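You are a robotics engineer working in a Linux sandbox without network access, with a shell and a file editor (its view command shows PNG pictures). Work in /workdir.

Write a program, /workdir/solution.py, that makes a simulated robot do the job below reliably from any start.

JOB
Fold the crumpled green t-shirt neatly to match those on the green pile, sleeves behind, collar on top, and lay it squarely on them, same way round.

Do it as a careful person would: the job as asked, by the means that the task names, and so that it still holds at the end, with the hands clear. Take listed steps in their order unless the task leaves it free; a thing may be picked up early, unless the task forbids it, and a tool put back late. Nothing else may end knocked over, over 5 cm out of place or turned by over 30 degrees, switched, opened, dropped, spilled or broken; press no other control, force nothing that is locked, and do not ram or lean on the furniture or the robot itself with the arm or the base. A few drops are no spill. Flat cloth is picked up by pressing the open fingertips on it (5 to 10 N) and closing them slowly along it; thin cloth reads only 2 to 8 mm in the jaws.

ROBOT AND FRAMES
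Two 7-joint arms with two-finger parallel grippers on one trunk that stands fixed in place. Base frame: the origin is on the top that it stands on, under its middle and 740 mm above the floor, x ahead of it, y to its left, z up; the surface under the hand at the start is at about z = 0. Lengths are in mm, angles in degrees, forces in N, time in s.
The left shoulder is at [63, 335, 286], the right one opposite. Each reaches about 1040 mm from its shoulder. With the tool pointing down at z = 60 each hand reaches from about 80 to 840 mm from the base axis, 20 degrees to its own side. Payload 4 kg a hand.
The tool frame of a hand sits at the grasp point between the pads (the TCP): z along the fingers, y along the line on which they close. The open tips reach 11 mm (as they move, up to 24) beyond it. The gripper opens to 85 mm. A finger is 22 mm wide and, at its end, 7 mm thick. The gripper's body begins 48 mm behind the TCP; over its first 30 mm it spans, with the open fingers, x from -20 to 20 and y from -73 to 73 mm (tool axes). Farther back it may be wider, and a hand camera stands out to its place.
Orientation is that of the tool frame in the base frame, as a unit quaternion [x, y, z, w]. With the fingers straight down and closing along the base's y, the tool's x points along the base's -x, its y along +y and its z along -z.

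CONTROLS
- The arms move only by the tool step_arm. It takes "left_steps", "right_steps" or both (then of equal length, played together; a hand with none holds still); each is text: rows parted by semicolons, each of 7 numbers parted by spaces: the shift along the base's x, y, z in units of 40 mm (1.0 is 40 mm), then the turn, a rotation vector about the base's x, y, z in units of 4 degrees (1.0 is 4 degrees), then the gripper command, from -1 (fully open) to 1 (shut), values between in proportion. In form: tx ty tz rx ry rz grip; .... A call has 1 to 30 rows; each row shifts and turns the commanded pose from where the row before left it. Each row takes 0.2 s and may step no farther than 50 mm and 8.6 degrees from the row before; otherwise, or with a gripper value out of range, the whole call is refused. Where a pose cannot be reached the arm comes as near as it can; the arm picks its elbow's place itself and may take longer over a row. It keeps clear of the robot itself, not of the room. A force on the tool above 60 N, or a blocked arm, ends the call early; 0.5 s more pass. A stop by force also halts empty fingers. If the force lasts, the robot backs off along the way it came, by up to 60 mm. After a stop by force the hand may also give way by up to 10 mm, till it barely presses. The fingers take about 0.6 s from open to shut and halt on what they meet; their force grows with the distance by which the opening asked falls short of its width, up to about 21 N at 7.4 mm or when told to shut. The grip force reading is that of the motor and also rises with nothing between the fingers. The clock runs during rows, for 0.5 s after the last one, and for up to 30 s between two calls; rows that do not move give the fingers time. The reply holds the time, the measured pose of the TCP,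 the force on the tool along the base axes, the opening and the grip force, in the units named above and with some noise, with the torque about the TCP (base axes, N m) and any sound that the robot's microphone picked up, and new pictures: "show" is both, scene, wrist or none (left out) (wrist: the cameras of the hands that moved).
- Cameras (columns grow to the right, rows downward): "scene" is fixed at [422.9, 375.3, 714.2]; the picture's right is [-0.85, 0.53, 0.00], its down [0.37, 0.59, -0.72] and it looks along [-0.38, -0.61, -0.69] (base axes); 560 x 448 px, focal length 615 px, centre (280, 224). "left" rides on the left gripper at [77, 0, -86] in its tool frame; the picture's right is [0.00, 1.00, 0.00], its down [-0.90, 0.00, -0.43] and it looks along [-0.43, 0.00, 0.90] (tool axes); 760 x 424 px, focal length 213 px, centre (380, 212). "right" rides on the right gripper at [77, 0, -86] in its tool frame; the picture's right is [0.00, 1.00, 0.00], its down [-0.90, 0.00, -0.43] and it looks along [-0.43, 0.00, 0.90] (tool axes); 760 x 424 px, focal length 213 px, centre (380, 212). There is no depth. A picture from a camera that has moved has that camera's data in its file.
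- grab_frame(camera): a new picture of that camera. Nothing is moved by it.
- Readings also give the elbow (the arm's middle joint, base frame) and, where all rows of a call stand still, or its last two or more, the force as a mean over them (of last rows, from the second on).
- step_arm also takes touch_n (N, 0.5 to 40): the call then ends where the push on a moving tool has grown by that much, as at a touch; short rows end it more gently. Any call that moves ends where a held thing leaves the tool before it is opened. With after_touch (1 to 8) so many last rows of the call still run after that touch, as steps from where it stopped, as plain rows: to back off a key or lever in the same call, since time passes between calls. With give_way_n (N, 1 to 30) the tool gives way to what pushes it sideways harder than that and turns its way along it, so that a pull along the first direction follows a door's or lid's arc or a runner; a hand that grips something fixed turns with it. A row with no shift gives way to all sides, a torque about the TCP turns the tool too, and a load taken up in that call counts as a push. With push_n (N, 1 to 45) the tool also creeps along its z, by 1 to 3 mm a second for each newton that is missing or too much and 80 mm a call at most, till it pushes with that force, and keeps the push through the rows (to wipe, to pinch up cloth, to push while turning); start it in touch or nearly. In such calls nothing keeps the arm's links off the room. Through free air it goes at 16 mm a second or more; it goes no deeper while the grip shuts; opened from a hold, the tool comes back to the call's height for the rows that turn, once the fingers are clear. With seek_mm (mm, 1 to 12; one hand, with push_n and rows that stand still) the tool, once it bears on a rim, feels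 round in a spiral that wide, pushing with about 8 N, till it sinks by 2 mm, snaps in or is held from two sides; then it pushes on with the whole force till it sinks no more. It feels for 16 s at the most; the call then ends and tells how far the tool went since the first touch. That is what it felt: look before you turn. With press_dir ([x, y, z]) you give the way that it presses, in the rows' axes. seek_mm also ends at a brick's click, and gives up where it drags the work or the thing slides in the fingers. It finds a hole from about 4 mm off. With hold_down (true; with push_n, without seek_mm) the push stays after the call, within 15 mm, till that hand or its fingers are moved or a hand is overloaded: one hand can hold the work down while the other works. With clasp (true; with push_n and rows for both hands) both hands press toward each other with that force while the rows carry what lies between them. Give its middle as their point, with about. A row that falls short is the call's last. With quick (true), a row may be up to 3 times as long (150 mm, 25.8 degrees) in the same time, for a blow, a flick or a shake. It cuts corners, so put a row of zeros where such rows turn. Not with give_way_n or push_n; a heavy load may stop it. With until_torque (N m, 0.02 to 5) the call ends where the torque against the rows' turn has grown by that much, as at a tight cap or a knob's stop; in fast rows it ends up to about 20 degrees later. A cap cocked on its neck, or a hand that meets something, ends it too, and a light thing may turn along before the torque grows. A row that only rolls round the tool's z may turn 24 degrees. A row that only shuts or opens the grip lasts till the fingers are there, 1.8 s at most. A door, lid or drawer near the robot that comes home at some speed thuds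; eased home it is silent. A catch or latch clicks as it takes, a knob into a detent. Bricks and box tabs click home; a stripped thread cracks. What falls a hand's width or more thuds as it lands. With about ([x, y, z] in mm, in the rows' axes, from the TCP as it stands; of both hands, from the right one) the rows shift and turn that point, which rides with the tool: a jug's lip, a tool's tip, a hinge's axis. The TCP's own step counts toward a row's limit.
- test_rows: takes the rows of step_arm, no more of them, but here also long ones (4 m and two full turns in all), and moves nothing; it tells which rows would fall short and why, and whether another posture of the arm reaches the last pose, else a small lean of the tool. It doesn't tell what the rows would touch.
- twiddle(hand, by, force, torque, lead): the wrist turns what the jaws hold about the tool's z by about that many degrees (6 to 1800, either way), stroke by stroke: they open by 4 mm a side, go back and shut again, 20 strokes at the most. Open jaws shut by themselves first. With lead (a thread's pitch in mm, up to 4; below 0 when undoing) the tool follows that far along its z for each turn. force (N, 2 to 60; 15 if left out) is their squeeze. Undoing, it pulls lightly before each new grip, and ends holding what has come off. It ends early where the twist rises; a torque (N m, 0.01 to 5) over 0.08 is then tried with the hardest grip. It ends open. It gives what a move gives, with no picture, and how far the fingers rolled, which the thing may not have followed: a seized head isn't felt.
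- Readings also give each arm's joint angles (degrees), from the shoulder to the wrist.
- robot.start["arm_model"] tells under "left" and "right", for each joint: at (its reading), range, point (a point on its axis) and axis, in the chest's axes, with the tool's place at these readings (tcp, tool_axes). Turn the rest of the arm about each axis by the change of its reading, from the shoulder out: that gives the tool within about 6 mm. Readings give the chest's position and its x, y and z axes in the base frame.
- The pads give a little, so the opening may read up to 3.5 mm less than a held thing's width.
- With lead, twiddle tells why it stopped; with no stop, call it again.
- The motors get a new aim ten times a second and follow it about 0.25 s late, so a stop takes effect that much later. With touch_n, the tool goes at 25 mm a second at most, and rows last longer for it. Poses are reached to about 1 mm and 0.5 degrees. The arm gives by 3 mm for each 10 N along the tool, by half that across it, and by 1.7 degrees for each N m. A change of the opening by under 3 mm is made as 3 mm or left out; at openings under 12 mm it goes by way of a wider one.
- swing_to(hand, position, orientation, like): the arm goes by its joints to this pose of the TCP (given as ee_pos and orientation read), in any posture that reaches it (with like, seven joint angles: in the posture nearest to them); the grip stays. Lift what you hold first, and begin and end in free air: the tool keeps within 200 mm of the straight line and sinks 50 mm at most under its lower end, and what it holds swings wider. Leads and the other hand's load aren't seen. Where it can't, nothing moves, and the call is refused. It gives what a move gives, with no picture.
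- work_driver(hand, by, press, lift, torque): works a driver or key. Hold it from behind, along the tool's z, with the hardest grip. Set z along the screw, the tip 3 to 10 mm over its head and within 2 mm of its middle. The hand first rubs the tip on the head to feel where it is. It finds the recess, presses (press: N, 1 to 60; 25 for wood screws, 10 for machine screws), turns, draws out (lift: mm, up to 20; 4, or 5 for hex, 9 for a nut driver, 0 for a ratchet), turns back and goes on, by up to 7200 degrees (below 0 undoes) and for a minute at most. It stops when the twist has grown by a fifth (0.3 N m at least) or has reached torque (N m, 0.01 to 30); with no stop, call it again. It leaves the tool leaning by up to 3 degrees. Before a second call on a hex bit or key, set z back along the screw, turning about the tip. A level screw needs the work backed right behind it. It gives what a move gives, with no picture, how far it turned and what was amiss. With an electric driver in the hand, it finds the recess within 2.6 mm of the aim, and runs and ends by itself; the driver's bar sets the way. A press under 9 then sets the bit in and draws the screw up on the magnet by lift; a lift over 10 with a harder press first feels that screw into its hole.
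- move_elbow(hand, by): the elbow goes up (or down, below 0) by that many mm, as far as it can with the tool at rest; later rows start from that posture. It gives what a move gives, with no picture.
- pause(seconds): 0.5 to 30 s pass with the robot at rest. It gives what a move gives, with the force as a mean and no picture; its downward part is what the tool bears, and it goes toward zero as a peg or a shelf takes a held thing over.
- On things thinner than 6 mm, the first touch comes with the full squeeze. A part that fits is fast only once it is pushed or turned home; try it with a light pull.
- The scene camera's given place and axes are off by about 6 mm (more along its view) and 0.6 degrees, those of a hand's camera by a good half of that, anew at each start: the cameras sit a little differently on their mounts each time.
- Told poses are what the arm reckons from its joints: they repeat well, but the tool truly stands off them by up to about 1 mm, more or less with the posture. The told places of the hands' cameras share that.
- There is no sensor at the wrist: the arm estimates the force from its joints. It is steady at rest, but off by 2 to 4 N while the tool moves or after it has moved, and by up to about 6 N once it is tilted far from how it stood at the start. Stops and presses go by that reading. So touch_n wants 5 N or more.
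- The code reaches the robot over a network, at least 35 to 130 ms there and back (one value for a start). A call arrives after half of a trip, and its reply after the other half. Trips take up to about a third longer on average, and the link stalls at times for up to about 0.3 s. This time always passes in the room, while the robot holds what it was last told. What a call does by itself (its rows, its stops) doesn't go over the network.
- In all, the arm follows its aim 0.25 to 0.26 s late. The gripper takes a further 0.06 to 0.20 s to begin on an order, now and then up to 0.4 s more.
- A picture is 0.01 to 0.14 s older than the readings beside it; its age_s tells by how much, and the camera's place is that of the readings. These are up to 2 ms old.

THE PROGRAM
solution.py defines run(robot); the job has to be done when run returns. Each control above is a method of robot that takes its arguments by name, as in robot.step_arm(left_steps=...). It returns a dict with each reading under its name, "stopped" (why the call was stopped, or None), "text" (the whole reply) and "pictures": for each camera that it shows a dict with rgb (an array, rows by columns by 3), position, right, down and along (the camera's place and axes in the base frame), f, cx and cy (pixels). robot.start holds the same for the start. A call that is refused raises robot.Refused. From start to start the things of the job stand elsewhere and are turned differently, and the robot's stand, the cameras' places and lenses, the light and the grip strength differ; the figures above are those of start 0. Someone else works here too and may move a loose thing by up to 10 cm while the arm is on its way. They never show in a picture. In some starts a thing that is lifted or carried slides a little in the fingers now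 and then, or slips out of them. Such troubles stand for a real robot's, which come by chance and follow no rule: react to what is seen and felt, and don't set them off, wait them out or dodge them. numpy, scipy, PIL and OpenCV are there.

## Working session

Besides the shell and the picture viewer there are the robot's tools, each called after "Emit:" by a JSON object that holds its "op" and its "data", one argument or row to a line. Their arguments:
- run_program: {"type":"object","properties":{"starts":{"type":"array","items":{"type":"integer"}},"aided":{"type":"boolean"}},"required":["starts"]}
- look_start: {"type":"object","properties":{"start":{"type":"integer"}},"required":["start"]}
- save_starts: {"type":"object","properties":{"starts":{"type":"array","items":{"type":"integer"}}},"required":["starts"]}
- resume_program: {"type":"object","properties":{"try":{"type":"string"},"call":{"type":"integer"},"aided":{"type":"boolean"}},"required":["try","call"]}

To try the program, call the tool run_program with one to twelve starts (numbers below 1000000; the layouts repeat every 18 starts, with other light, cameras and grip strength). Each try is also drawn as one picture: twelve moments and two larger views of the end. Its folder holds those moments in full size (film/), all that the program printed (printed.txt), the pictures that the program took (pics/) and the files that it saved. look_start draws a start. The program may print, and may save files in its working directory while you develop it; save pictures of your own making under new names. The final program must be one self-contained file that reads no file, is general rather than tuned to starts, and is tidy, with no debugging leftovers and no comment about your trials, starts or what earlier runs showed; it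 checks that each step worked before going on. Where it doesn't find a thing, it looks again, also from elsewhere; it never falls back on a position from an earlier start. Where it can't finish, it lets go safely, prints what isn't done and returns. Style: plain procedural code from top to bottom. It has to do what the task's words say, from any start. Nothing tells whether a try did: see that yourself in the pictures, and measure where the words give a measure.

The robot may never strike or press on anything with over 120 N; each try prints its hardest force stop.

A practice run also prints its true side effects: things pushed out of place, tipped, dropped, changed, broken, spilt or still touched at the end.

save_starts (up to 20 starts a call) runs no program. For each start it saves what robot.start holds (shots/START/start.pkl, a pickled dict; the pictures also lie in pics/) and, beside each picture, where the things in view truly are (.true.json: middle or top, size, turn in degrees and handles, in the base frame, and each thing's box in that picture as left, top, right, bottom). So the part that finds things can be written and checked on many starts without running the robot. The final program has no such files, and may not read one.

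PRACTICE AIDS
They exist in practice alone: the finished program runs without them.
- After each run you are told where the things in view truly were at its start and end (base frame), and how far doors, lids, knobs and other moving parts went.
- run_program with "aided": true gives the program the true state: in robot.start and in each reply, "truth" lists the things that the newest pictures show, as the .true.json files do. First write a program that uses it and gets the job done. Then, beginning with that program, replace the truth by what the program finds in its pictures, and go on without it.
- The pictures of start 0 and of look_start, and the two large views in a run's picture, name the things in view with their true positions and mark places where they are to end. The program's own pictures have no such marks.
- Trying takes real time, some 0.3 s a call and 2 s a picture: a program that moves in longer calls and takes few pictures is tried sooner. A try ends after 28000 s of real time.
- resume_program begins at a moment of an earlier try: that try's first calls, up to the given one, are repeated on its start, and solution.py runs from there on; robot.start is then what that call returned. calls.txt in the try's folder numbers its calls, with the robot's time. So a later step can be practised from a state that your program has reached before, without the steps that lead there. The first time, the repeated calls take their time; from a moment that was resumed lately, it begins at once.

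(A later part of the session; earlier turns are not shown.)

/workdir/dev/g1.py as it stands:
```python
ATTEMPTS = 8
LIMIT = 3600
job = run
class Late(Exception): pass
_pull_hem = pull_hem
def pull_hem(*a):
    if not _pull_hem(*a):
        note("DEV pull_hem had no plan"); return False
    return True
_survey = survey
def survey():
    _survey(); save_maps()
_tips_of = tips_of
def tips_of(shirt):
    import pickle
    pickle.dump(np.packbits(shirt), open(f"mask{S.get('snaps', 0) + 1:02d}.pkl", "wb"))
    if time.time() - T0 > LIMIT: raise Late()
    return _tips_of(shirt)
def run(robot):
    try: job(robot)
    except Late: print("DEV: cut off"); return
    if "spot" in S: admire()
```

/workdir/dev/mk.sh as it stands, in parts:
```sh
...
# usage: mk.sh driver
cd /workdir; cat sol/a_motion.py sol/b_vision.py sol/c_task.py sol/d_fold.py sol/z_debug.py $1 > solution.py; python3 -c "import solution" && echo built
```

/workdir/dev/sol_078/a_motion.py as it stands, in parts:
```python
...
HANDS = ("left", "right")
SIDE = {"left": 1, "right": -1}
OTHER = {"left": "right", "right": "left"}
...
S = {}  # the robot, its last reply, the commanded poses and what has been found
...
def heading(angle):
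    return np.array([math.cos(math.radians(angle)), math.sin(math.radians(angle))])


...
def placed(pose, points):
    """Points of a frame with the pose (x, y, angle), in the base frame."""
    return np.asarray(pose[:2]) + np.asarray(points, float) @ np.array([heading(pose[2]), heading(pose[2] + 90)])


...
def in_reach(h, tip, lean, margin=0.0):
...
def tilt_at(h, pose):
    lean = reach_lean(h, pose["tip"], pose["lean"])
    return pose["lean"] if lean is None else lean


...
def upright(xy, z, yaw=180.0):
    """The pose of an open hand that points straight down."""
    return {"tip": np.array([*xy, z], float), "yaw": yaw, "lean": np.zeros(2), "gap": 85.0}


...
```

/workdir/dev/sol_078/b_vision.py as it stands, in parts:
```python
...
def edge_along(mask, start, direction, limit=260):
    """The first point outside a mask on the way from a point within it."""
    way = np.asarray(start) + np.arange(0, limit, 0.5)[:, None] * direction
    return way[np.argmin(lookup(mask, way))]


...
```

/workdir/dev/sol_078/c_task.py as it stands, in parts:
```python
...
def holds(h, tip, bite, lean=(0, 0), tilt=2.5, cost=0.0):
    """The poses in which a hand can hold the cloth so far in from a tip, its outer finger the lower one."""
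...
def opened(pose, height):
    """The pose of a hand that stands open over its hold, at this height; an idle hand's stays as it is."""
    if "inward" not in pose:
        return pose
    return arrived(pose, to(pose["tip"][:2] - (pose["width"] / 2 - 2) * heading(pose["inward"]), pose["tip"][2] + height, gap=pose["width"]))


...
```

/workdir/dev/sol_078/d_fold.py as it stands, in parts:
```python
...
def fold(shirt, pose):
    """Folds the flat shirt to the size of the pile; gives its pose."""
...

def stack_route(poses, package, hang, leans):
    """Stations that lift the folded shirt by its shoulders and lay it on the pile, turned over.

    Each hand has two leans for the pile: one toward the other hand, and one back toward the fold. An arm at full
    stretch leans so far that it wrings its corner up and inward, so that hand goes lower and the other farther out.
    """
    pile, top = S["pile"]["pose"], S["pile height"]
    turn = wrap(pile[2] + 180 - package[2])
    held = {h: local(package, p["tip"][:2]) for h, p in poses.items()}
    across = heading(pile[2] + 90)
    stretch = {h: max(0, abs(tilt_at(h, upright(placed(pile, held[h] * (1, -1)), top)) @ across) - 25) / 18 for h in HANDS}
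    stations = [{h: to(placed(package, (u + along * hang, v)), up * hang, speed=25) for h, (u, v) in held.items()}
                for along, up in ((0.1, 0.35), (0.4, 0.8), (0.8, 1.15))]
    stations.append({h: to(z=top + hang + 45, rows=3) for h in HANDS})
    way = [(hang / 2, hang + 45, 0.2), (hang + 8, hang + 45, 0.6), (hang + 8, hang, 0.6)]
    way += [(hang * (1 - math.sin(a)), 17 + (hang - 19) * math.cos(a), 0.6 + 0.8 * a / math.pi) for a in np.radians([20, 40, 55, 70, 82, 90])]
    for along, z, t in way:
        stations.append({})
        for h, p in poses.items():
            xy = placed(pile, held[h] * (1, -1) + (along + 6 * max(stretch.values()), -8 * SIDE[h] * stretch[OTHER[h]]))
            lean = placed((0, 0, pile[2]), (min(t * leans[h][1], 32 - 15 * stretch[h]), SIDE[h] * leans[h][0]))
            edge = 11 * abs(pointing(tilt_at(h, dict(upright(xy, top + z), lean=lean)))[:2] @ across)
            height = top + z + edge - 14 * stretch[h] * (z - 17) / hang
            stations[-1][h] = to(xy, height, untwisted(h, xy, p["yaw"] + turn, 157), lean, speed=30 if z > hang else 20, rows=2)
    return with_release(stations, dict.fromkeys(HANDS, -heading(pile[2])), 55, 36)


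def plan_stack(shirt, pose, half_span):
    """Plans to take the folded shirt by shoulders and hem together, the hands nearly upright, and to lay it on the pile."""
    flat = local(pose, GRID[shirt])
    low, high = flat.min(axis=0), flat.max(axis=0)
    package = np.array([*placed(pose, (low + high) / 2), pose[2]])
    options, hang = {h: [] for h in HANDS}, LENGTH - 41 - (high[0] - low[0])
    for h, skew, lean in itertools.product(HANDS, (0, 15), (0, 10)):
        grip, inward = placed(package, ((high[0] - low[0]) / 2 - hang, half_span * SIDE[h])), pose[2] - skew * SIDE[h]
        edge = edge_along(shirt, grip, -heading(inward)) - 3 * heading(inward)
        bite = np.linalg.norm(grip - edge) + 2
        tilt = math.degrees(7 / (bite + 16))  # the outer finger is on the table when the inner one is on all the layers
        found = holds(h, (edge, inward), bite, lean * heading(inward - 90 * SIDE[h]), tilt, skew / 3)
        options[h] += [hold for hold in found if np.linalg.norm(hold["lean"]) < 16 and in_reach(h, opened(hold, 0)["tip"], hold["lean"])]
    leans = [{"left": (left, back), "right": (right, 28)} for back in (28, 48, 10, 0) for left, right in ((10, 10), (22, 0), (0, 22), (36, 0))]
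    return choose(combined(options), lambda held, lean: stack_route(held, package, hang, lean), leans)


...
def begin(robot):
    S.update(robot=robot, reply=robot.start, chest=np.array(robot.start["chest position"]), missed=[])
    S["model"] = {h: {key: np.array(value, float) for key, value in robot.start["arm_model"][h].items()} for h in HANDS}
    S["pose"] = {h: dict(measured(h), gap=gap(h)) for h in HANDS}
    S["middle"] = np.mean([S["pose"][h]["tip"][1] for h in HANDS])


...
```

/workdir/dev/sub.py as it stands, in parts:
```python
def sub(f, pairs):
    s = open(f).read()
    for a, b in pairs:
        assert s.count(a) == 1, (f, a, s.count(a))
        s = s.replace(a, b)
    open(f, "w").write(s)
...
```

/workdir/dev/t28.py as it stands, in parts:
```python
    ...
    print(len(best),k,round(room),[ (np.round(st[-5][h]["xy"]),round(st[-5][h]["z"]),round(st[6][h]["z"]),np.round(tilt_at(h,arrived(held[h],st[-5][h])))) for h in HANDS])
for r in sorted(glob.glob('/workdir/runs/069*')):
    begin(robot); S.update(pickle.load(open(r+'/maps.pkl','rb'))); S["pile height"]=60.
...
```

```bash
cd /workdir; cat > /tmp/e.py <<'EOF'
import sys
sys.path.insert(0,'dev')
from sub import *
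sub('sol/d_fold.py',[
('''def stack_route(poses, package, hang, leans):
    """Stations that lift the folded shirt by its shoulders and lay it on the pile, turned over.

    Each hand has two leans for the pile: one toward the other hand, and one back toward the fold. An arm at full
    stretch leans so far that it wrings its corner up and inward, so that hand goes lower and the other farther out.
    """
''','''def stretch_for(h, point):
    """From 0 to about 1, how far a hand has to lean sideways to bring this point of the folded shirt onto the pile."""
    pile = S["pile"]["pose"]
    tilt = tilt_at(h, upright(placed(pile, (point[0], -point[1])), S["pile height"]))
    return max(0, abs(tilt @ heading(pile[2] + 90)) - 25) / 18


def stack_route(poses, package, hang, leans):
    """Stations that lift the folded shirt by its shoulders and lay it on the pile, turned over.

    Each hand has two leans for the pile: one toward the other hand, and one back toward the fold. A hand that leans
    more there than when it took hold wrings its corner up and inward, so it goes lower and the other farther out.
    """
'''),
('''    stretch = {h: max(0, abs(tilt_at(h, upright(placed(pile, held[h] * (1, -1)), top)) @ across) - 25) / 18 for h in HANDS}
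''','''    stretch = {h: stretch_for(h, held[h]) for h in HANDS}
    wring = {h: stretch[h] * min(1, 1.3 - np.linalg.norm(p["wanted"]) / 33) for h, p in poses.items()}
'''),
('''(along + 6 * max(stretch.values()), -8 * SIDE[h] * stretch[OTHER[h]]))''','''(along + 6 * max(wring.values()), -8 * SIDE[h] * wring[OTHER[h]]))'''),
('''14 * stretch[h] * (z - 17) / hang''','''14 * wring[h] * (z - 17) / hang'''),
('''    """Plans to take the folded shirt by shoulders and hem together, the hands nearly upright, and to lay it on the pile."""''',
'''    """Plans to take the folded shirt by shoulders and hem together, and to lay it on the pile.

    The hands take hold nearly upright; one that will have to stretch for the pile rather does so leaning already.
    """'''),
('''    for h, skew, lean in itertools.product(HANDS, (0, 15), (0, 10)):
        grip, inward = placed(package, ((high[0] - low[0]) / 2 - hang, half_span * SIDE[h])), pose[2] - skew * SIDE[h]
        edge = edge_along(shirt, grip, -heading(inward)) - 3 * heading(inward)
        bite = np.linalg.norm(grip - edge) + 2
        tilt = math.degrees(7 / (bite + 16))  # the outer finger is on the table when the inner one is on all the layers
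        found = holds(h, (edge, inward), bite, lean * heading(inward - 90 * SIDE[h]), tilt, skew / 3)
        options[h] += [hold for hold in found if np.linalg.norm(hold["lean"]) < 16 and in_reach(h, opened(hold, 0)["tip"], hold["lean"])]
''','''    along = (high[0] - low[0]) / 2 - hang
    for h in HANDS:
        steep = round(20 * min(1, stretch_for(h, (along, half_span * SIDE[h]))))
        for skew, (lean, more) in itertools.product((0, 15), sorted({(0, 0), (10, 0), (10, steep)})):
            grip, inward = placed(package, (along, (half_span - more / 5) * SIDE[h])), pose[2] - skew * SIDE[h]
            edge = edge_along(shirt, grip, -heading(inward)) - 3 * heading(inward)
            bite = np.linalg.norm(grip - edge) + 2
            tilt = math.degrees(7 / (bite + 16))  # the outer finger is on the table when the inner one is on all the layers
            found = holds(h, (edge, inward), bite, (lean + more) * heading(inward - 90 * SIDE[h]), tilt, skew / 3 + 2 * (steep - more))
            options[h] += [p for p in found if np.linalg.norm(p["lean"]) < 16 + more and in_reach(h, opened(p, 0)["tip"], p["lean"])]
'''),
])
EOF
python3 /tmp/e.py; dev/mk.sh dev/g1.py; sed -i 's/for h in HANDS\])$/for h in HANDS],[(round(p["yaw"]),np.round(p["lean"])) for p in held.values()])/' dev/t28.py; sed -i 's#runs/069\*#runs/0[67][98]*#' dev/t28.py; ls -d runs/0[67][98]*; time python3 dev/t28.py
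```

```text
built
runs/068_start112
runs/068_start115
runs/069_start200
runs/069_start201
runs/069_start202
runs/069_start203
runs/069_start204
runs/069_start205
runs/069_start206
runs/069_start207
runs/069_start208
runs/069_start209
runs/069_start210
runs/069_start211
runs/078_start216
runs/078_start220
runs/078_start222
runs/078_start223
runs/078_start224
runs/078_start231
runs/078_start232
runs/078_start233
runs/078_start238
runs/078_start241
runs/078_start242
runs/078_start250
runs/079_start224Traceback (most recent call last):
  File "/workdir/dev/t28.py", line 19, in <module>
    begin(robot); S.update(pickle.load(open(r+'/maps.pkl','rb'))); S["pile height"]=60.
                                       ~~~~^^^^^^^^^^^^^^^^^^^^
FileNotFoundError: [Errno 2] No such file or directory: '/workdir/runs/068_start112/maps.pkl'

real	0m0.566s
user	0m0.727s
sys	0m0.044s
```

```bash
cd /workdir; sed -i "s#sorted(glob.glob('/workdir/runs/0\[67\]\[98\]\*'))#sorted(glob.glob('/workdir/runs/069*')+glob.glob('/workdir/runs/078*'))#" dev/t28.py; time python3 dev/t28.py
```

```text
200 [ 333. -382.  180.] 256 1 26 [(array([ 369., -314.]), 81, 202, array([-28., -22.])), (array([ 368., -450.]), 77, 198, array([-28.,   0.]))] [(272, array([  6., -10.])), (272, array([ 5., 10.]))]
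201 [ 282. -332.  180.] 193 0 13 [(array([ 318., -264.]), 79, 200, array([-28., -10.])), (array([ 317., -400.]), 79, 200, array([-28.,  10.]))] [(270, array([5., 0.])), (270, array([ 5., 10.]))]
202 [ 283. -633. -180.] 194 1 26 [(array([ 314., -568.]), 85, 200, array([-10., -51.])), (array([ 315., -704.]), 77, 197, array([-28.,  -0.]))] [(271, array([  5., -27.])), (271, array([5., 0.]))]
203 [ 330. -383. -180.] 256 1 26 [(array([ 365., -315.]), 81, 202, array([-28., -22.])), (array([ 365., -451.]), 77, 198, array([-28.,  -0.]))] [(272, array([  5., -10.])), (272, array([ 5., 10.]))]
204 [ 332. -481. -180.] 96 0 15 [(array([ 369., -413.]), 83, 204, array([-19., -32.])), (array([ 370., -549.]), 79, 202, array([-28.,  10.]))] [(270, array([  5., -10.])), (270, array([5., 0.]))]
205 [ 282. -632. -180.] 110 1 26 [(array([ 314., -567.]), 85, 200, array([-10., -51.])), (array([ 314., -704.]), 77, 198, array([-28.,  -0.]))] [(273, array([  6., -27.])), (273, array([5., 0.]))]
206 [ 282. -632.  180.] 110 1 26 [(array([ 314., -567.]), 86, 200, array([-10., -52.])), (array([ 313., -704.]), 77, 198, array([-28.,   0.]))] [(269, array([  4., -27.])), (269, array([ 5., -0.]))]
207 [ 284. -332. -180.] 99 0 11 [(array([ 320., -263.]), 79, 201, array([-28., -10.])), (array([ 321., -399.]), 79, 201, array([-28.,  10.]))] [(274, array([  6., -10.])), (274, array([5., 0.]))]
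208 [ 282. -333.  179.] none
209 [ 332. -384. -180.] 368 1 26 [(array([ 370., -316.]), 81, 204, array([-28., -22.])), (array([ 370., -452.]), 77, 200, array([-28.,  -0.]))] [(270, array([  6., -10.])), (270, array([ 5., 10.]))]
210 [ 282. -283.  180.] 193 0 12 [(array([ 320., -215.]), 79, 202, array([-28., -10.])), (array([ 319., -351.]), 79, 202, array([-28.,  10.]))] [(270, array([ 5., -0.])), (270, array([ 5., 10.]))]
211 [ 330. -434. -180.] 72 0 15 [(array([ 368., -366.]), 81, 202, array([-22., -25.])), (array([ 368., -502.]), 79, 202, array([-28.,  10.]))] [(270, array([  5., -10.])), (270, array([ 6., -0.]))]
216 [ 282. -483.  179.] 20 0 11 [(array([ 318., -416.]), 82, 202, array([-22., -28.])), (array([ 317., -552.]), 79, 200, array([-28.,  10.]))] [(271, array([  5., -10.])), (271, array([5., 0.]))]
220 [ 282. -633.  180.] 188 1 26 [(array([ 318., -568.]), 86, 202, array([-10., -52.])), (array([ 317., -705.]), 77, 200, array([-28.,   0.]))] [(271, array([  6., -27.])), (271, array([5., 0.]))]
222 [ 331. -484. -180.] 144 0 17 [(array([ 367., -416.]), 83, 203, array([-19., -32.])), (array([ 368., -552.]), 79, 201, array([-28.,  10.]))] [(269, array([  5., -10.])), (269, array([ 5., -0.]))]
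223 [ 282. -631.  180.] 140 1 26 [(array([ 316., -566.]), 86, 201, array([-10., -52.])), (array([ 315., -703.]), 77, 198, array([-28.,   0.]))] [(268, array([  4., -27.])), (268, array([ 5., -0.]))]
224 [ 282. -631. -180.] 110 1 26 [(array([ 316., -567.]), 85, 202, array([-10., -51.])), (array([ 317., -703.]), 77, 199, array([-28.,  -0.]))] [(272, array([  6., -27.])), (272, array([5., 0.]))]
231 [ 282. -484.  179.] 218 1 29 [(array([ 320., -417.]), 82, 203, array([-25., -30.])), (array([ 317., -553.]), 77, 199, array([-28.,   0.]))] [(262, array([  5., -11.])), (277, array([ 4., 11.]))]
232 [ 331. -581. -180.] 592 1 31 [(array([ 365., -515.]), 85, 201, array([-16., -49.])), (array([ 365., -652.]), 77, 199, array([-28.,  -0.]))] [(256, array([  1., -20.])), (271, array([5., 0.]))]
233 [ 331. -481. -180.] 96 0 13 [(array([ 365., -413.]), 83, 202, array([-19., -31.])), (array([ 366., -549.]), 79, 200, array([-28.,  10.]))] [(270, array([  5., -10.])), (270, array([5., 0.]))]
238 [ 282. -632. -180.] 170 1 26 [(array([ 315., -567.]), 85, 201, array([-10., -51.])), (array([ 315., -704.]), 77, 199, array([-28.,  -0.]))] [(269, array([  5., -27.])), (269, array([ 5., -0.]))]
241 [ 282. -631. -180.] 89 1 26 [(array([ 316., -566.]), 85, 202, array([-10., -51.])), (array([ 316., -702.]), 77, 199, array([-28.,  -0.]))] [(265, array([  3., -27.])), (265, array([ 5., -0.]))]
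242 [ 282. -633. -180.] 110 1 26 [(array([ 314., -569.]), 85, 200, array([-10., -51.])), (array([ 315., -705.]), 77, 198, array([-28.,  -0.]))] [(272, array([  6., -27.])), (272, array([5., 0.]))]
250 [ 333. -583. -180.] 304 1 31 [(array([ 366., -517.]), 85, 200, array([-15., -49.])), (array([ 366., -654.]), 77, 198, array([-28.,  -0.]))] [(254, array([  0., -20.])), (269, array([ 5., -0.]))]
real	3m6.736s
user	3m6.442s
sys	0m0.311s
```

```bash
cd /workdir; cat > /tmp/e.py <<'EOF'
import sys
sys.path.insert(0,'dev')
from sub import *
sub('sol/d_fold.py',[
('''"""From 0 to about 1, how far''','''"""From 0 to 1, how far'''),
('''    return max(0, abs(tilt @ heading(pile[2] + 90)) - 25) / 18
''','''    return np.clip((abs(tilt @ heading(pile[2] + 90)) - 25) / 12, 0, 1)
'''),
('''round(20 * min(1, stretch_for(h, (along, half_span * SIDE[h]))))''','''round(20 * stretch_for(h, (along, half_span * SIDE[h])))'''),
('''for skew, (lean, more) in itertools.product((0, 15), sorted({(0, 0), (10, 0), (10, steep)})):''','''for skew, lean, more in sorted({(0, 0, 0), (0, 10, 0), (15, 0, 0), (15, 10, 0), (0, 10, steep)}):'''),
])
EOF
python3 /tmp/e.py; dev/mk.sh dev/g1.py; sed "s#glob.glob('/workdir/runs/069\*')+glob.glob('/workdir/runs/078\*')#glob.glob('/workdir/runs/078*2[35][0-3]')+glob.glob('/workdir/runs/078*224')#" dev/t28.py > /tmp/t28.py; python3 /tmp/t28.py; grep -v "^call\|^swing" runs/078_start220/log.txt | cut -c1-220 | head -90
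```

```text
built
224 [ 282. -631. -180.] 90 1 26 [(array([ 316., -567.]), 85, 202, array([ -9., -50.])), (array([ 317., -702.]), 77, 199, array([-28.,  -0.]))] [(272, array([  6., -30.])), (272, array([5., 0.]))]
231 [ 282. -484.  179.] 218 1 29 [(array([ 320., -417.]), 82, 203, array([-25., -30.])), (array([ 317., -553.]), 77, 199, array([-28.,   0.]))] [(262, array([  5., -11.])), (277, array([ 4., 11.]))]
232 [ 331. -581. -180.] 480 0 19 [(array([ 364., -516.]), 85, 200, array([ -9., -44.])), (array([ 364., -653.]), 79, 201, array([-28.,  10.]))] [(271, array([  6., -23.])), (271, array([5., 0.]))]
233 [ 331. -481. -180.] 96 0 13 [(array([ 365., -413.]), 83, 202, array([-19., -31.])), (array([ 366., -549.]), 79, 200, array([-28.,  10.]))] [(270, array([  5., -10.])), (270, array([5., 0.]))]
250 [ 333. -583. -180.] 144 1 26 [(array([ 365., -518.]), 85, 199, array([-12., -47.])), (array([ 365., -655.]), 77, 198, array([-28.,  -0.]))] [(269, array([  5., -23.])), (269, array([ 5., -0.]))]
   #1 [2s t=1.3] l [459. -12. 338.] y0 l[0. 0.] g85.1 F[0. 0. 0.] e 3 j 41 30 1 56 0 94 140 | r [ 416. -627.  253.] y0 l[-0.  0.] g85.1 F[-0.  0.  0.] e -17 j -32 23 12 84 -5 74 -136 |
   #2 [5s t=3.6] l [459. -12. 358.] y59 l[0. 0.] g85.1 F[-0. -0. -0.] e -16 j 46 31 11 52 -6 98 84 | r [ 416. -627.  303.] y59 l[0. 0.] g85.1 F[-0. -0. -1.] e 2 j -39 21 2 77 -1 82 -80 |
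   #3 [8s t=5.8] l [460. -12. 380.] y121 l[10. -0.] g85.1 F[-1. -0.  0.] e -40 j 59 25 26 59 -5 90 23 | r [ 416. -627.  352.] y120 l[10. -0.] g85.1 F[-1. -0. -0.] e 16 j -51 15 -8 77 -5 80 -16 |
   #4 [11s t=8.1] l [460. -12. 399.] y180 l[25. -0.] g85.1 F[-2.  1.  0.] e -57 j 81 18 41 73 6 74 -44 | r [ 416. -627.  400.] y180 l[25.  0.] g85.1 F[-1. -1. -0.] e 19 j -68 8 -16 83 -18 75 55 |
   #5 [13s t=9.5] l [460. -12. 400.] y180 l[ 2. -1.] g85.1 F[-1.  0.  0.] e -47 j 54 31 32 45 -17 105 -31 | r [ 416. -627.  401.] y180 l[ 0. -0.] g85.1 F[-1. -1.  0.] e 31 j -50 23 -17 58 6 101 35 |
mount errors 931 [ 1.4 -3.  -6.9 -0.1 -0.2 -0.3  1.8  5.3 -6.1  0.  -0.1  0.1]
   #6 [34s t=16.2] l [442. 333. 300.] y180 l[0. 0.] g85.1 F[-0.  0. -0.] e -43 j 32 11 41 93 -8 78 9 | r [ 290. -589.  291.] y180 l[ 0. -0.] g85.1 F[-1. -1. -0.] e 14 j -61 6 -14 99 2 75 47 |
   #7 [36s t=18.0] l [442. 333. 300.] y180 l[0. 0.] g85.1 F[-0.  0. -0.] e -43 j 32 11 41 93 -8 78 9 | r [ 291. -678.  291.] y180 l[ 0. -0.] g85.1 F[-0. -0.  0.] e 25 j -66 16 -13 87 4 78 53 |
print height 58 0.9928433243166969
pile 58 (array([ 282.1, -632.7,  179.5]), array([194.6, 176.6]))
spot [ 204. -204.    0.] 33
   #8 [44s t=22.8] l [400. -53. 401.] y180 l[ 1. -1.] g85.1 F[-1.  0.  0.] e -38 j 60 29 26 47 -13 105 -40 | r [ 399. -354.  400.] y180 l[ 0. -0.] g85.1 F[-0. -2.  0.] e 18 j -31 5 -30 80 3 95 1 |
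   look
   #9 [46s t=25.4] l [400. -54. 400.] y180 l[ 1. -1.] g85.1 F[-0.  0. -0.] e -7 j 52 29 7 47 -3 104 -46 | r [ 399. -354.  400.] y180 l[-0. -0.] g85.1 F[-0. -2.  0.] e 18 j -31 5 -30 80 3 95 1 |
   #10 [47s t=27.5] l [400. -53. 400.] y180 l[ 1. -1.] g85.1 F[-0.  0. -0.] e -7 j 52 29 7 47 -3 104 -46 | r [ 399. -354.  400.] y180 l[-0. -0.] g85.1 F[-0. -0.  0.] e 5 j -10 4 -6 81 0 95 4 |
   find_shirt [(np.float64(0.3), array([  80.4, -402.9,   85.2])), (np.float64(0.34), array([ -3.2, -54.3, 298.3]))]
SPREAD [] None skirt 0.49 [ -96.2 -383.7   28. ] yoke 0.35 [ 149.5 -138.9  245.9] area 27420 []
drag_out right (array([ 111. , -195.8]), -10.757167383179048, 0)
   chosen 1 -41 65 [(259, array([ -1.5, -21.1])), (180, array([0., 0.]))]
   #11 [57s t=34.3] l [442. 332. 300.] y180 l[ 0. -0.] g85.1 F[-1.  0. -0.] e -18 j 16 10 20 92 -4 78 5 | r [ 116. -198.  100.] y259 l[ -2. -21.] g31.3 F[ 0. -1. -0.] e 91 j 41 22 -42 135 19 52 -21 |
   #12 [58s t=35.4] l [442. 332. 300.] y180 l[ 0. -0.] g85.1 F[-1.  0. -0.] e -18 j 16 10 20 92 -4 78 5 | r [ 117. -198.   32.] y259 l[ -2. -21.] g31.3 F[-1. -1.  1.] e 102 j 51 34 -32 140 32 38 -33 |
   #13 [65s t=37.1] l [442. 332. 300.] y180 l[ 0. -0.] g85.1 F[-1.  0. -0.] e -18 j 16 10 20 92 -4 78 5 | r [ 117. -198.    4.] y259 l[ -1. -21.] g31.3 F[ 0. -1.  6.] e 95 j 56 39 -27 141 38 31 -38 |
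   #14 [83s t=39.8] l [442. 332. 300.] y180 l[ 0. -0.] g85.1 F[-1.  0. -0.] e -18 j 16 10 20 92 -4 78 5 | r [ 130. -201.   19.] y259 l[ -2. -21.] g3.2 F[ 0. -0. -1.] e 96 j 51 36 -29 140 36 35 -33 |
   #15 [131s t=47.2] l [442. 333. 300.] y180 l[ 0. -0.] g85.1 F[-1.  0. -0.] e -18 j 16 10 20 92 -4 78 5 | r [349. -26. 342.] y225 l[-0.  0.] g3.2 F[-2. -0. -0.] e 54 j 22 18 -34 78 10 88 -10 |
   #16 [153s t=50.6] l [442. 332. 300.] y180 l[ 0. -0.] g85.1 F[-1.  0. -0.] e -18 j 16 10 20 92 -4 78 5 | r [ 348. -400.   12.] y167 l[-0.  0.] g3.2 F[ 0. -1.  1.] e 18 j -18 31 -5 134 8 16 -8 |
   #17 [163s t=53.0] l [442. 332. 300.] y180 l[ 0. -0.] g85.1 F[-1.  0. -0.] e -18 j 16 10 20 92 -4 78 5 | r [ 349. -415.   97.] y167 l[-0.  0.] g29.7 F[-1. -0. -1.] e 21 j -25 17 -10 128 5 35 -2 |
   #18 [166s t=55.5] l [398. -56. 400.] y180 l[ 1. -1.] g85.1 F[-0.  1.  0.] e -6 j 52 29 6 47 -3 104 -47 | r [ 399. -353.  400.] y180 l[0. 0.] g85.1 F[-1. -0.  0.] e 9 j -18 4 -15 81 1 95 3 |
   look
   find_shirt [(np.float64(0.31), array([  58.3, -102.6,  342.7])), (np.float64(0.42), array([ 216.5, -238.2,    5.6]))]
SPREAD ['drag'] None skirt 0.68 [  58.4 -101.8  343. ] yoke 0.53 [ 276.8 -172.2  351.4] area 41880 [3.2]
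drag_out right (array([299.4, -17.2]), -55.97855189387564, np.float64(0.008600963473303525))
   chosen 2 -44 70 [(214, array([ 1.4, -2.1])), (180, array([0., 0.]))]
   #19 [175s t=62.2] l [441. 332. 301.] y180 l[ 0. -0.] g85.1 F[-1. -1. -0.] e -16 j 14 10 18 92 -3 78 4 | r [303. -24. 101.] y214 l[ 1. -2.] g31.5 F[-1. -0.  0.] e 89 j 30 30 -34 111 25 48 -44 |
   #20 [176s t=63.3] l [441. 332. 301.] y180 l[ 0. -0.] g85.1 F[-1. -1. -0.] e -16 j 14 10 18 92 -3 78 4 | r [303. -24.  33.] y214 l[ 2. -2.] g31.5 F[-0.  0.  1.] e 87 j 34 37 -27 114 32 37 -50 |
   #21 [183s t=65.3] l [441. 332. 301.] y180 l[ 0. -0.] g85.1 F[-1. -1. -0.] e -16 j 14 10 18 92 -3 78 4 | r [304. -24.   2.] y214 l[ 2. -2.] g31.5 F[-0. -1.  5.] e 83 j 37 41 -23 115 35 32 -52 |
   #22 [205s t=68.7] l [441. 332. 301.] y180 l[ 0. -0.] g85.1 F[-1. -1. -1.] e -16 j 14 10 18 92 -3 78 4 | r [311. -34.  15.] y214 l[ 1. -2.] g2.3 F[ 0. -0. -1.] e 88 j 34 39 -26 116 34 34 -50 |
   #23 [242s t=75.5] l [441. 332. 300.] y180 l[ 0. -0.] g85.1 F[-0.  1.  0.] e -16 j 14 10 18 92 -3 78 4 | r [324. -94. 290.] y220 l[ 0. -0.] g2.3 F[-0.  0.  0.] e 47 j 5 10 -44 97 8 76 -10 |
   #24 [258s t=78.3] l [441. 332. 301.] y180 l[ 0. -0.] g85.1 F[-0.  1.  0.] e -16 j 14 10 18 92 -3 78 4 | r [ 323. -409.   13.] y164 l[0. 0.] g2.3 F[-1. -0.  0.] e 33 j -25 30 -10 138 19 14 -18 |
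   #25 [268s t=80.6] l [441. 332. 300.] y180 l[ 0. -0.] g85.1 F[-0.  0.  0.] e -16 j 14 10 18 92 -3 78 4 | r [ 324. -423.   98.] y164 l[0. 0.] g29.9 F[-0. -1. -1.] e 39 j -38 16 -22 131 10 34 -7 |
   #26 [272s t=83.8] l [400. -54. 400.] y180 l[ 1. -1.] g85.1 F[-2. -0. -1.] e -5 j 51 28 6 47 -3 104 -46 | r [ 399. -355.  401.] y180 l[0. 0.] g85.1 F[-1. -0. -1.] e 17 j -30 5 -28 80 2 96 2 |
   look
   #27 [274s t=85.9] l [400. -54. 400.] y180 l[ 1. -1.] g85.1 F[-2. -0. -1.] e -5 j 51 28 6 47 -3 104 -46 | r [ 399. -355.  401.] y180 l[0. 0.] g85.1 F[ 0. -1.  0.] e 8 j -15 4 -12 81 1 95 3 |
   find_shirt [(np.float64(0.31), array([ 648.4, -194.2,  180.6])), (np.float64(0.41), array([ 182.1, -201.2,    0.7]))]
SPREAD ['drag'] None skirt 0.75 [ 649.6 -188.3  179.7] yoke 0.56 [ 250.7 -253.8   -1.5] area 41712 [2.3]
   chosen 8 -20 37 [(14, array([ 0.6, -2.4])), (20, array([-0.8,  2.4]))]
   #28 [284s t=94.2] l [284. -44. 100.] y14 l[ 1. -2.] g31.5 F[-0.  0.  1.] e 83 j 38 32 -30 106 22 45 87 | r [ 325. -407.  100.] y19 l[-1.  2.] g30.4 F[ 0. -0. -0.] e -5 j -14 14 6 131 -6 36 -136 |
   #29 [289s t=96.0] l [284. -45.  32.] y14 l[ 1. -2.] g31.5 F[-1.  1.  0.] e 82 j 42 39 -25 109 27 35 82 | r [ 324. -407.   33.] y20 l[-1.  2.] g30.4 F[-1. -0.  1.] e 1 j -17 26 2 136 -8 20 -133 |
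   #30 [297s t=97.9] l [284. -46.   2.] y14 l[ 1. -3.] g31.5 F[-0.  1.  7.] e 80 j 43 42 -22 110 30 30 80 | r [ 325. -407.    1.] y20 l[-1.  2.] g30.8 F[-2.  0.  6.] e 6 j -19 32 0 137 -10 13 -132 |
   #31 [319s t=100.5] l [287. -58.  15.] y14 l[ 1. -2.] g2.1 F[ 0. -0. -0.] e 83 j 43 42 -24 108 28 34 81 | r [ 320. -394.   15.] y20 l[-1.  2.] g2.3 F[-0. -0. -1.] e 2 j -16 29 1 138 -11 15 -133 |
   #32 [338s t=103.0] l [287. -58. 380.] y14 l[0. 0.] g2.1 F[ 0.  0. -1.] e 65 j 38 23 -37 65 14 97 95 | r [ 321. -394.  380.] y19 l[-0.  0.] g2.3 F[-0.  0. -1.] e 7 j -8 -6 5 94 0 92 -147 |
   #33 [348s t=105.1] l [373. -35. 380.] y8 l[-0.  0.] g2.1 F[ 0. -0. -0.] e 67 j 30 28 -37 57 16 100 110 | r [ 375. -373.  381.] y38 l[0. 0.] g2.3 F[-2. -0. -1.] e 3 j -5 0 3 88 0 92 -134 |
   #34 [368s t=109.2] l [373.  35. 380.] y8 l[ 0. -0.] g2.3 F[-1. -2. -0.] e 58 j 20 19 -36 69 11 95 119 | r [ 374. -445.  380.] y38 l[-0.  0.] g2.3 F[ 0.  3. -1.] e -0 j -12 3 9 86 -1 92 -121 |
   #35 [372s t=110.0] l [375.   9. 380.] y8 l[-0.  0.] g2.1 F[-1.  0. -0.] e 62 j 24 23 -36 64 13 97 116 | r [ 375. -416.  380.] y38 l[ 0. -0.] g2.3 F[-0. -2. -0.] e 2 j -9 1 7 87 0 91 -127 |
lay_out [array([252. ,   7.2]), array([ 252. , -415.2])] span 377 422 [2.1, 2.3]
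   #36 [413s t=117.1] l [254.   9.  10.] y9 l[0. 1.] g2.1 F[-1. -0. -0.] e 83 j 42 39 -24 118 32 30 81 | r [ 253. -417.   10.] y38 l[-7.  3.] g2.3 F[-1.  0.  0.] e -9 j -20 30 5 142 -8 16 -110 |
   #37 [425s t=119.3] l [254.  28.  95.] y9 l[0. 1.] g29.9 F[-2.  0.  0.] e 84 j 33 27 -33 117 22 42 91 | r [ 252. -434.   96.] y38 l[ 0. -0.] g30.4 F[-1. -0.  0.] e -4 j -20 8 9 142 -2 30 -111 |
   #38 [435s t=124.3] l [401. -53. 399.] y180 l[ 0. -1.] g85.1 F[-1.  0. -1.] e 2 j 48 28 1 48 -1 103 -48 | r [ 400. -354.  400.] y180 l[-0.  0.] g84.9 F[-2.  0. -1.] e 4 j -6 4 -2 81 0 95 4 |
   look
SPREAD ['open'] [ 417.7 -335.8  137.3] skirt 0.61 [ 278.5 -447.4   77.3] yoke 0.93 [ 417.7 -335.8  137.3] area 76200 [2.1, 2.3]
   up True {'left': (array([489.3, -96.2]), -138.07572460332696), 'right': (array([ 189.5, -422.7]), 39.48681593722513)}
   chosen 3 -23 25 [(132, array([-1.9, -1.7])), (309, array([-10.2,  16.3]))]
   #39 [442s t=131.0] l [ 486. -100.   98.] y133 l[-2. -2.] g30.4 F[-1.  1. -1.] e 24 j 40 50 -8 64 3 67 1 | r [ 195. -418.   99.] y310 l[-10.  16.] g31.3 F[-1. -0.  0.] e 17 j -49 16 -7 135 -4 47 175 |
   #40 [445s t=132.2] l [486. -99.  30.] y132 l[-2. -2.] g30.4 F[-0.  1. -0.] e 27 j 40 55 -8 68 4 58 2 | r [ 196. -419.   31.] y310 l[-10.  16.] g31.3 F[-1. -1.  1.] e 49 j -55 30 -16 139 4 30 166 |
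ELBOW OFF right 26 [-48.1  29.1  -6.4 139.5  -3.7  30.2 175. ] [-55.0, 30.2, -15.5, 139.0, 4.2, 30.4, 165.8]
   #41 [455s t=134.1] l [ 487. -100.    0.] y132 l[-2. -2.] g30.8 F[-1.  1.  3.] e 27 j 40 57 -7 68 4 55 2 | r [ 195. -419.    4.] y310 l[-10.  16.] g31.3 F[-2. -0.  7.] e 74 j -59 37 -21 140 16 25 154 |
ELBOW OFF right 26 [-53.1  36.1 -13.2 140.    6.   23.5 164.7] [-58.9, 37.0, -20.8, 139.8, 15.9, 24.6, 154.0]
   #42 [474s t=136.8] l [ 476. -108.   13.] y132 l[-2. -2.] g2.8 F[-1.  1. -0.] e 27 j 41 56 -8 69 4 56 0 | r [ 206. -410.   18.] y310 l[-10.  16.] g2.1 F[-1.  0. -0.] e 78 j -58 34 -24 139 14 28 153 |
lay_out [array([252. ,   3.5]), array([ 252. , -411.5])] span 443 415 [2.8, 2.1]
   #43 [514s t=143.8] l [348.   5. 169.] y174 l[-0. -0.] g2.8 F[ 0. -1.  0.] e 11 j 46 24 -3 99 1 57 -44 | r [ 347. -412.  170.] y299 l[-0. -0.] g2.1 F[0. 1. 0.] e 22 j -34 9 -20 121 4 51 130 |
   #44 [527s t=145.9] l [253.   5.   8.] y174 l[-0. -0.] g2.8 F[-1. -0.  0.] e 14 j 57 36 -3 119 3 25 -56 | r [ 252. -412.    9.] y293 l[-7.  3.] g2.1 F[-1.  0.  1.] e 30 j -30 30 -9 141 15 17 120 |
ELBOW OFF right 49 [-41.8  32.9 -25.1 141.1  38.1  21.5  95.3] [-29.8, 30.4, -8.6, 141.4, 14.8, 17.3, 120.1]
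   #45 [541s t=148.1] l [254.  23.  93.] y174 l[ 0. -1.] g30.4 F[-1.  1. -1.] e 14 j 54 23 -4 118 2 38 -54 | r [ 252. -430.   94.] y293 l[-1.  0.] g29.9 F[ 0. -0. -0.] e 27 j -45 10 -20 141 8 31 132 |
   #46 [547s t=151.7] l [401. -52. 398.] y180 l[ 0. -1.] g84.9 F[-1.  0. -0.] e 6 j 47 28 -1 48 0 103 -48 | r [ 399. -354.  399.] y180 l[0. 0.] g85.1 F[-1. -1.  0.] e 15 j -28 5 -26 81 2 95 2 |
   look
   #47 [549s t=153.7] l [401. -52. 398.] y180 l[ 1. -1.] g84.9 F[-1.  0.  0.] e 6 j 47 28 -1 48 0 102 -48 | r [ 400. -354.  399.] y180 l[0. 0.] g85.1 F[-1.  0. -1.] e 8 j -15 4 -11 81 0 95 4 |
SPREAD ['sleeves'] [  75.8 -220.9    0.7] skirt 0.96 [  75.8 -220.9    0.7] yoke 0.51 [ 435.9 -317.7  149. ] area 73812 [2.8, 2.1]
   flat? 0.5499177976209665 [-128.3  -12. ] 214.9086457732283 [  76.7 -214.4   -1. ] [ 204. -204.    0.]
pull_hem {'left': array([ 465.3, -102.9]), 'right': array([ 461.3, -316.7])} True
   chosen 3 -16 17 [(89, array([-2.5,  0.1])), (89, array([-2.5,  0.1]))]
   #48 [556s t=159.2] l [ 461. -102.   98.] y89 l[-3.  0.] g28.3 F[ 0.  0. -1.] e 57 j 37 51 -20 65 14 69 36 | r [ 455. -317.  100.] y89 l[-3.  0.] g27.6 F[-1. -1. -0.] e 1 j 2 27 1 109 -1 47 -92 |
   #49 [557s t=160.3] l [ 461. -102.   30.] y89 l[-3.  0.] g28.3 F[-0. -0. -0.] e 59 j 37 56 -19 69 16 60 35 | r [ 456. -317.   32.] y89 l[-3.  0.] g27.6 F[-1.  0.  0.] e 4 j 2 35 0 112 -1 35 -92 |
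   #50 [563s t=162.2] l [ 462. -102.    0.] y89 l[-3.  0.] g28.3 F[-1.  1.  4.] e 60 j 37 58 -18 70 16 57 35 | r [ 456. -317.    1.] y89 l[-3.  0.] g27.6 F[-0. -1.  5.] e 3 j 2 39 0 113 -1 30 -92 |
   #51 [583s t=165.4] l [ 450. -101.   13.] y89 l[-3. -0.] g2.1 F[-0.  0. -0.] e 61 j 37 56 -19 72 16 57 34 | r [ 444. -317.   16.] y89 l[-3.  0.] g1.6 F[ 0.  0. -1.] e 3 j 2 36 0 115 -1 31 -92 |
   #52 [622s t=172.8] l [410. -87. 145.] y90 l[-1.  0.] g2.1 F[ 0. -1. -1.] e 58 j 38 41 -20 76 14 66 30 | r [ 407. -324.  146.] y89 l[-0.  0.] g1.6 F[-0.  1. -0.] e 3 j 1 16 0 116 0 48 -91 |
   #53 [637s t=175.4] l [572. -79.   7.] y90 l[-1. -0.] g2.1 F[-1. -2. -0.] e 48 j 32 64 -18 52 17 66 43 | r [ 570. -327.    8.] y90 l[-0.  0.] g1.6 F[-2.  2.  0.] e 3 j 0 46 0 93 -1 41 -90 |
   #54 [648s t=177.7] l [589. -78.  90.] y90 l[-1. -0.] g30.4 F[-0.  1. -0.] e 40 j 32 61 -18 42 16 78 46 | r [ 587. -328.   93.] y90 l[0. 0.] g29.7 F[-1. -0. -1.] e 1 j 1 40 1 85 -1 55 -89 |
   #55 [652s t=181.5] l [401. -52. 398.] y180 l[ 1. -1.] g84.9 F[ 1.  0. -2.] e 8 j 47 28 -2 48 1 102 -49 | r [ 398. -355.  400.] y180 l[-0.  0.] g85.1 F[-0.  0. -1.] e 10 j -19 4 -16 81 1 95 3 |
   look
SPREAD ['hem'] [ 204.2 -213.1    1.4] skirt 1.0 [ 204.2 -213.1    1.4] yoke 0.79 [ 204.  -227.     2.8] area 112136 [2.1, 1.6]
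   flat? 0.93696053736356 [0.1 0.4] 210.92672338007384 [ 203.9 -224.1    2.2] [ 204. -204.    0.]
```

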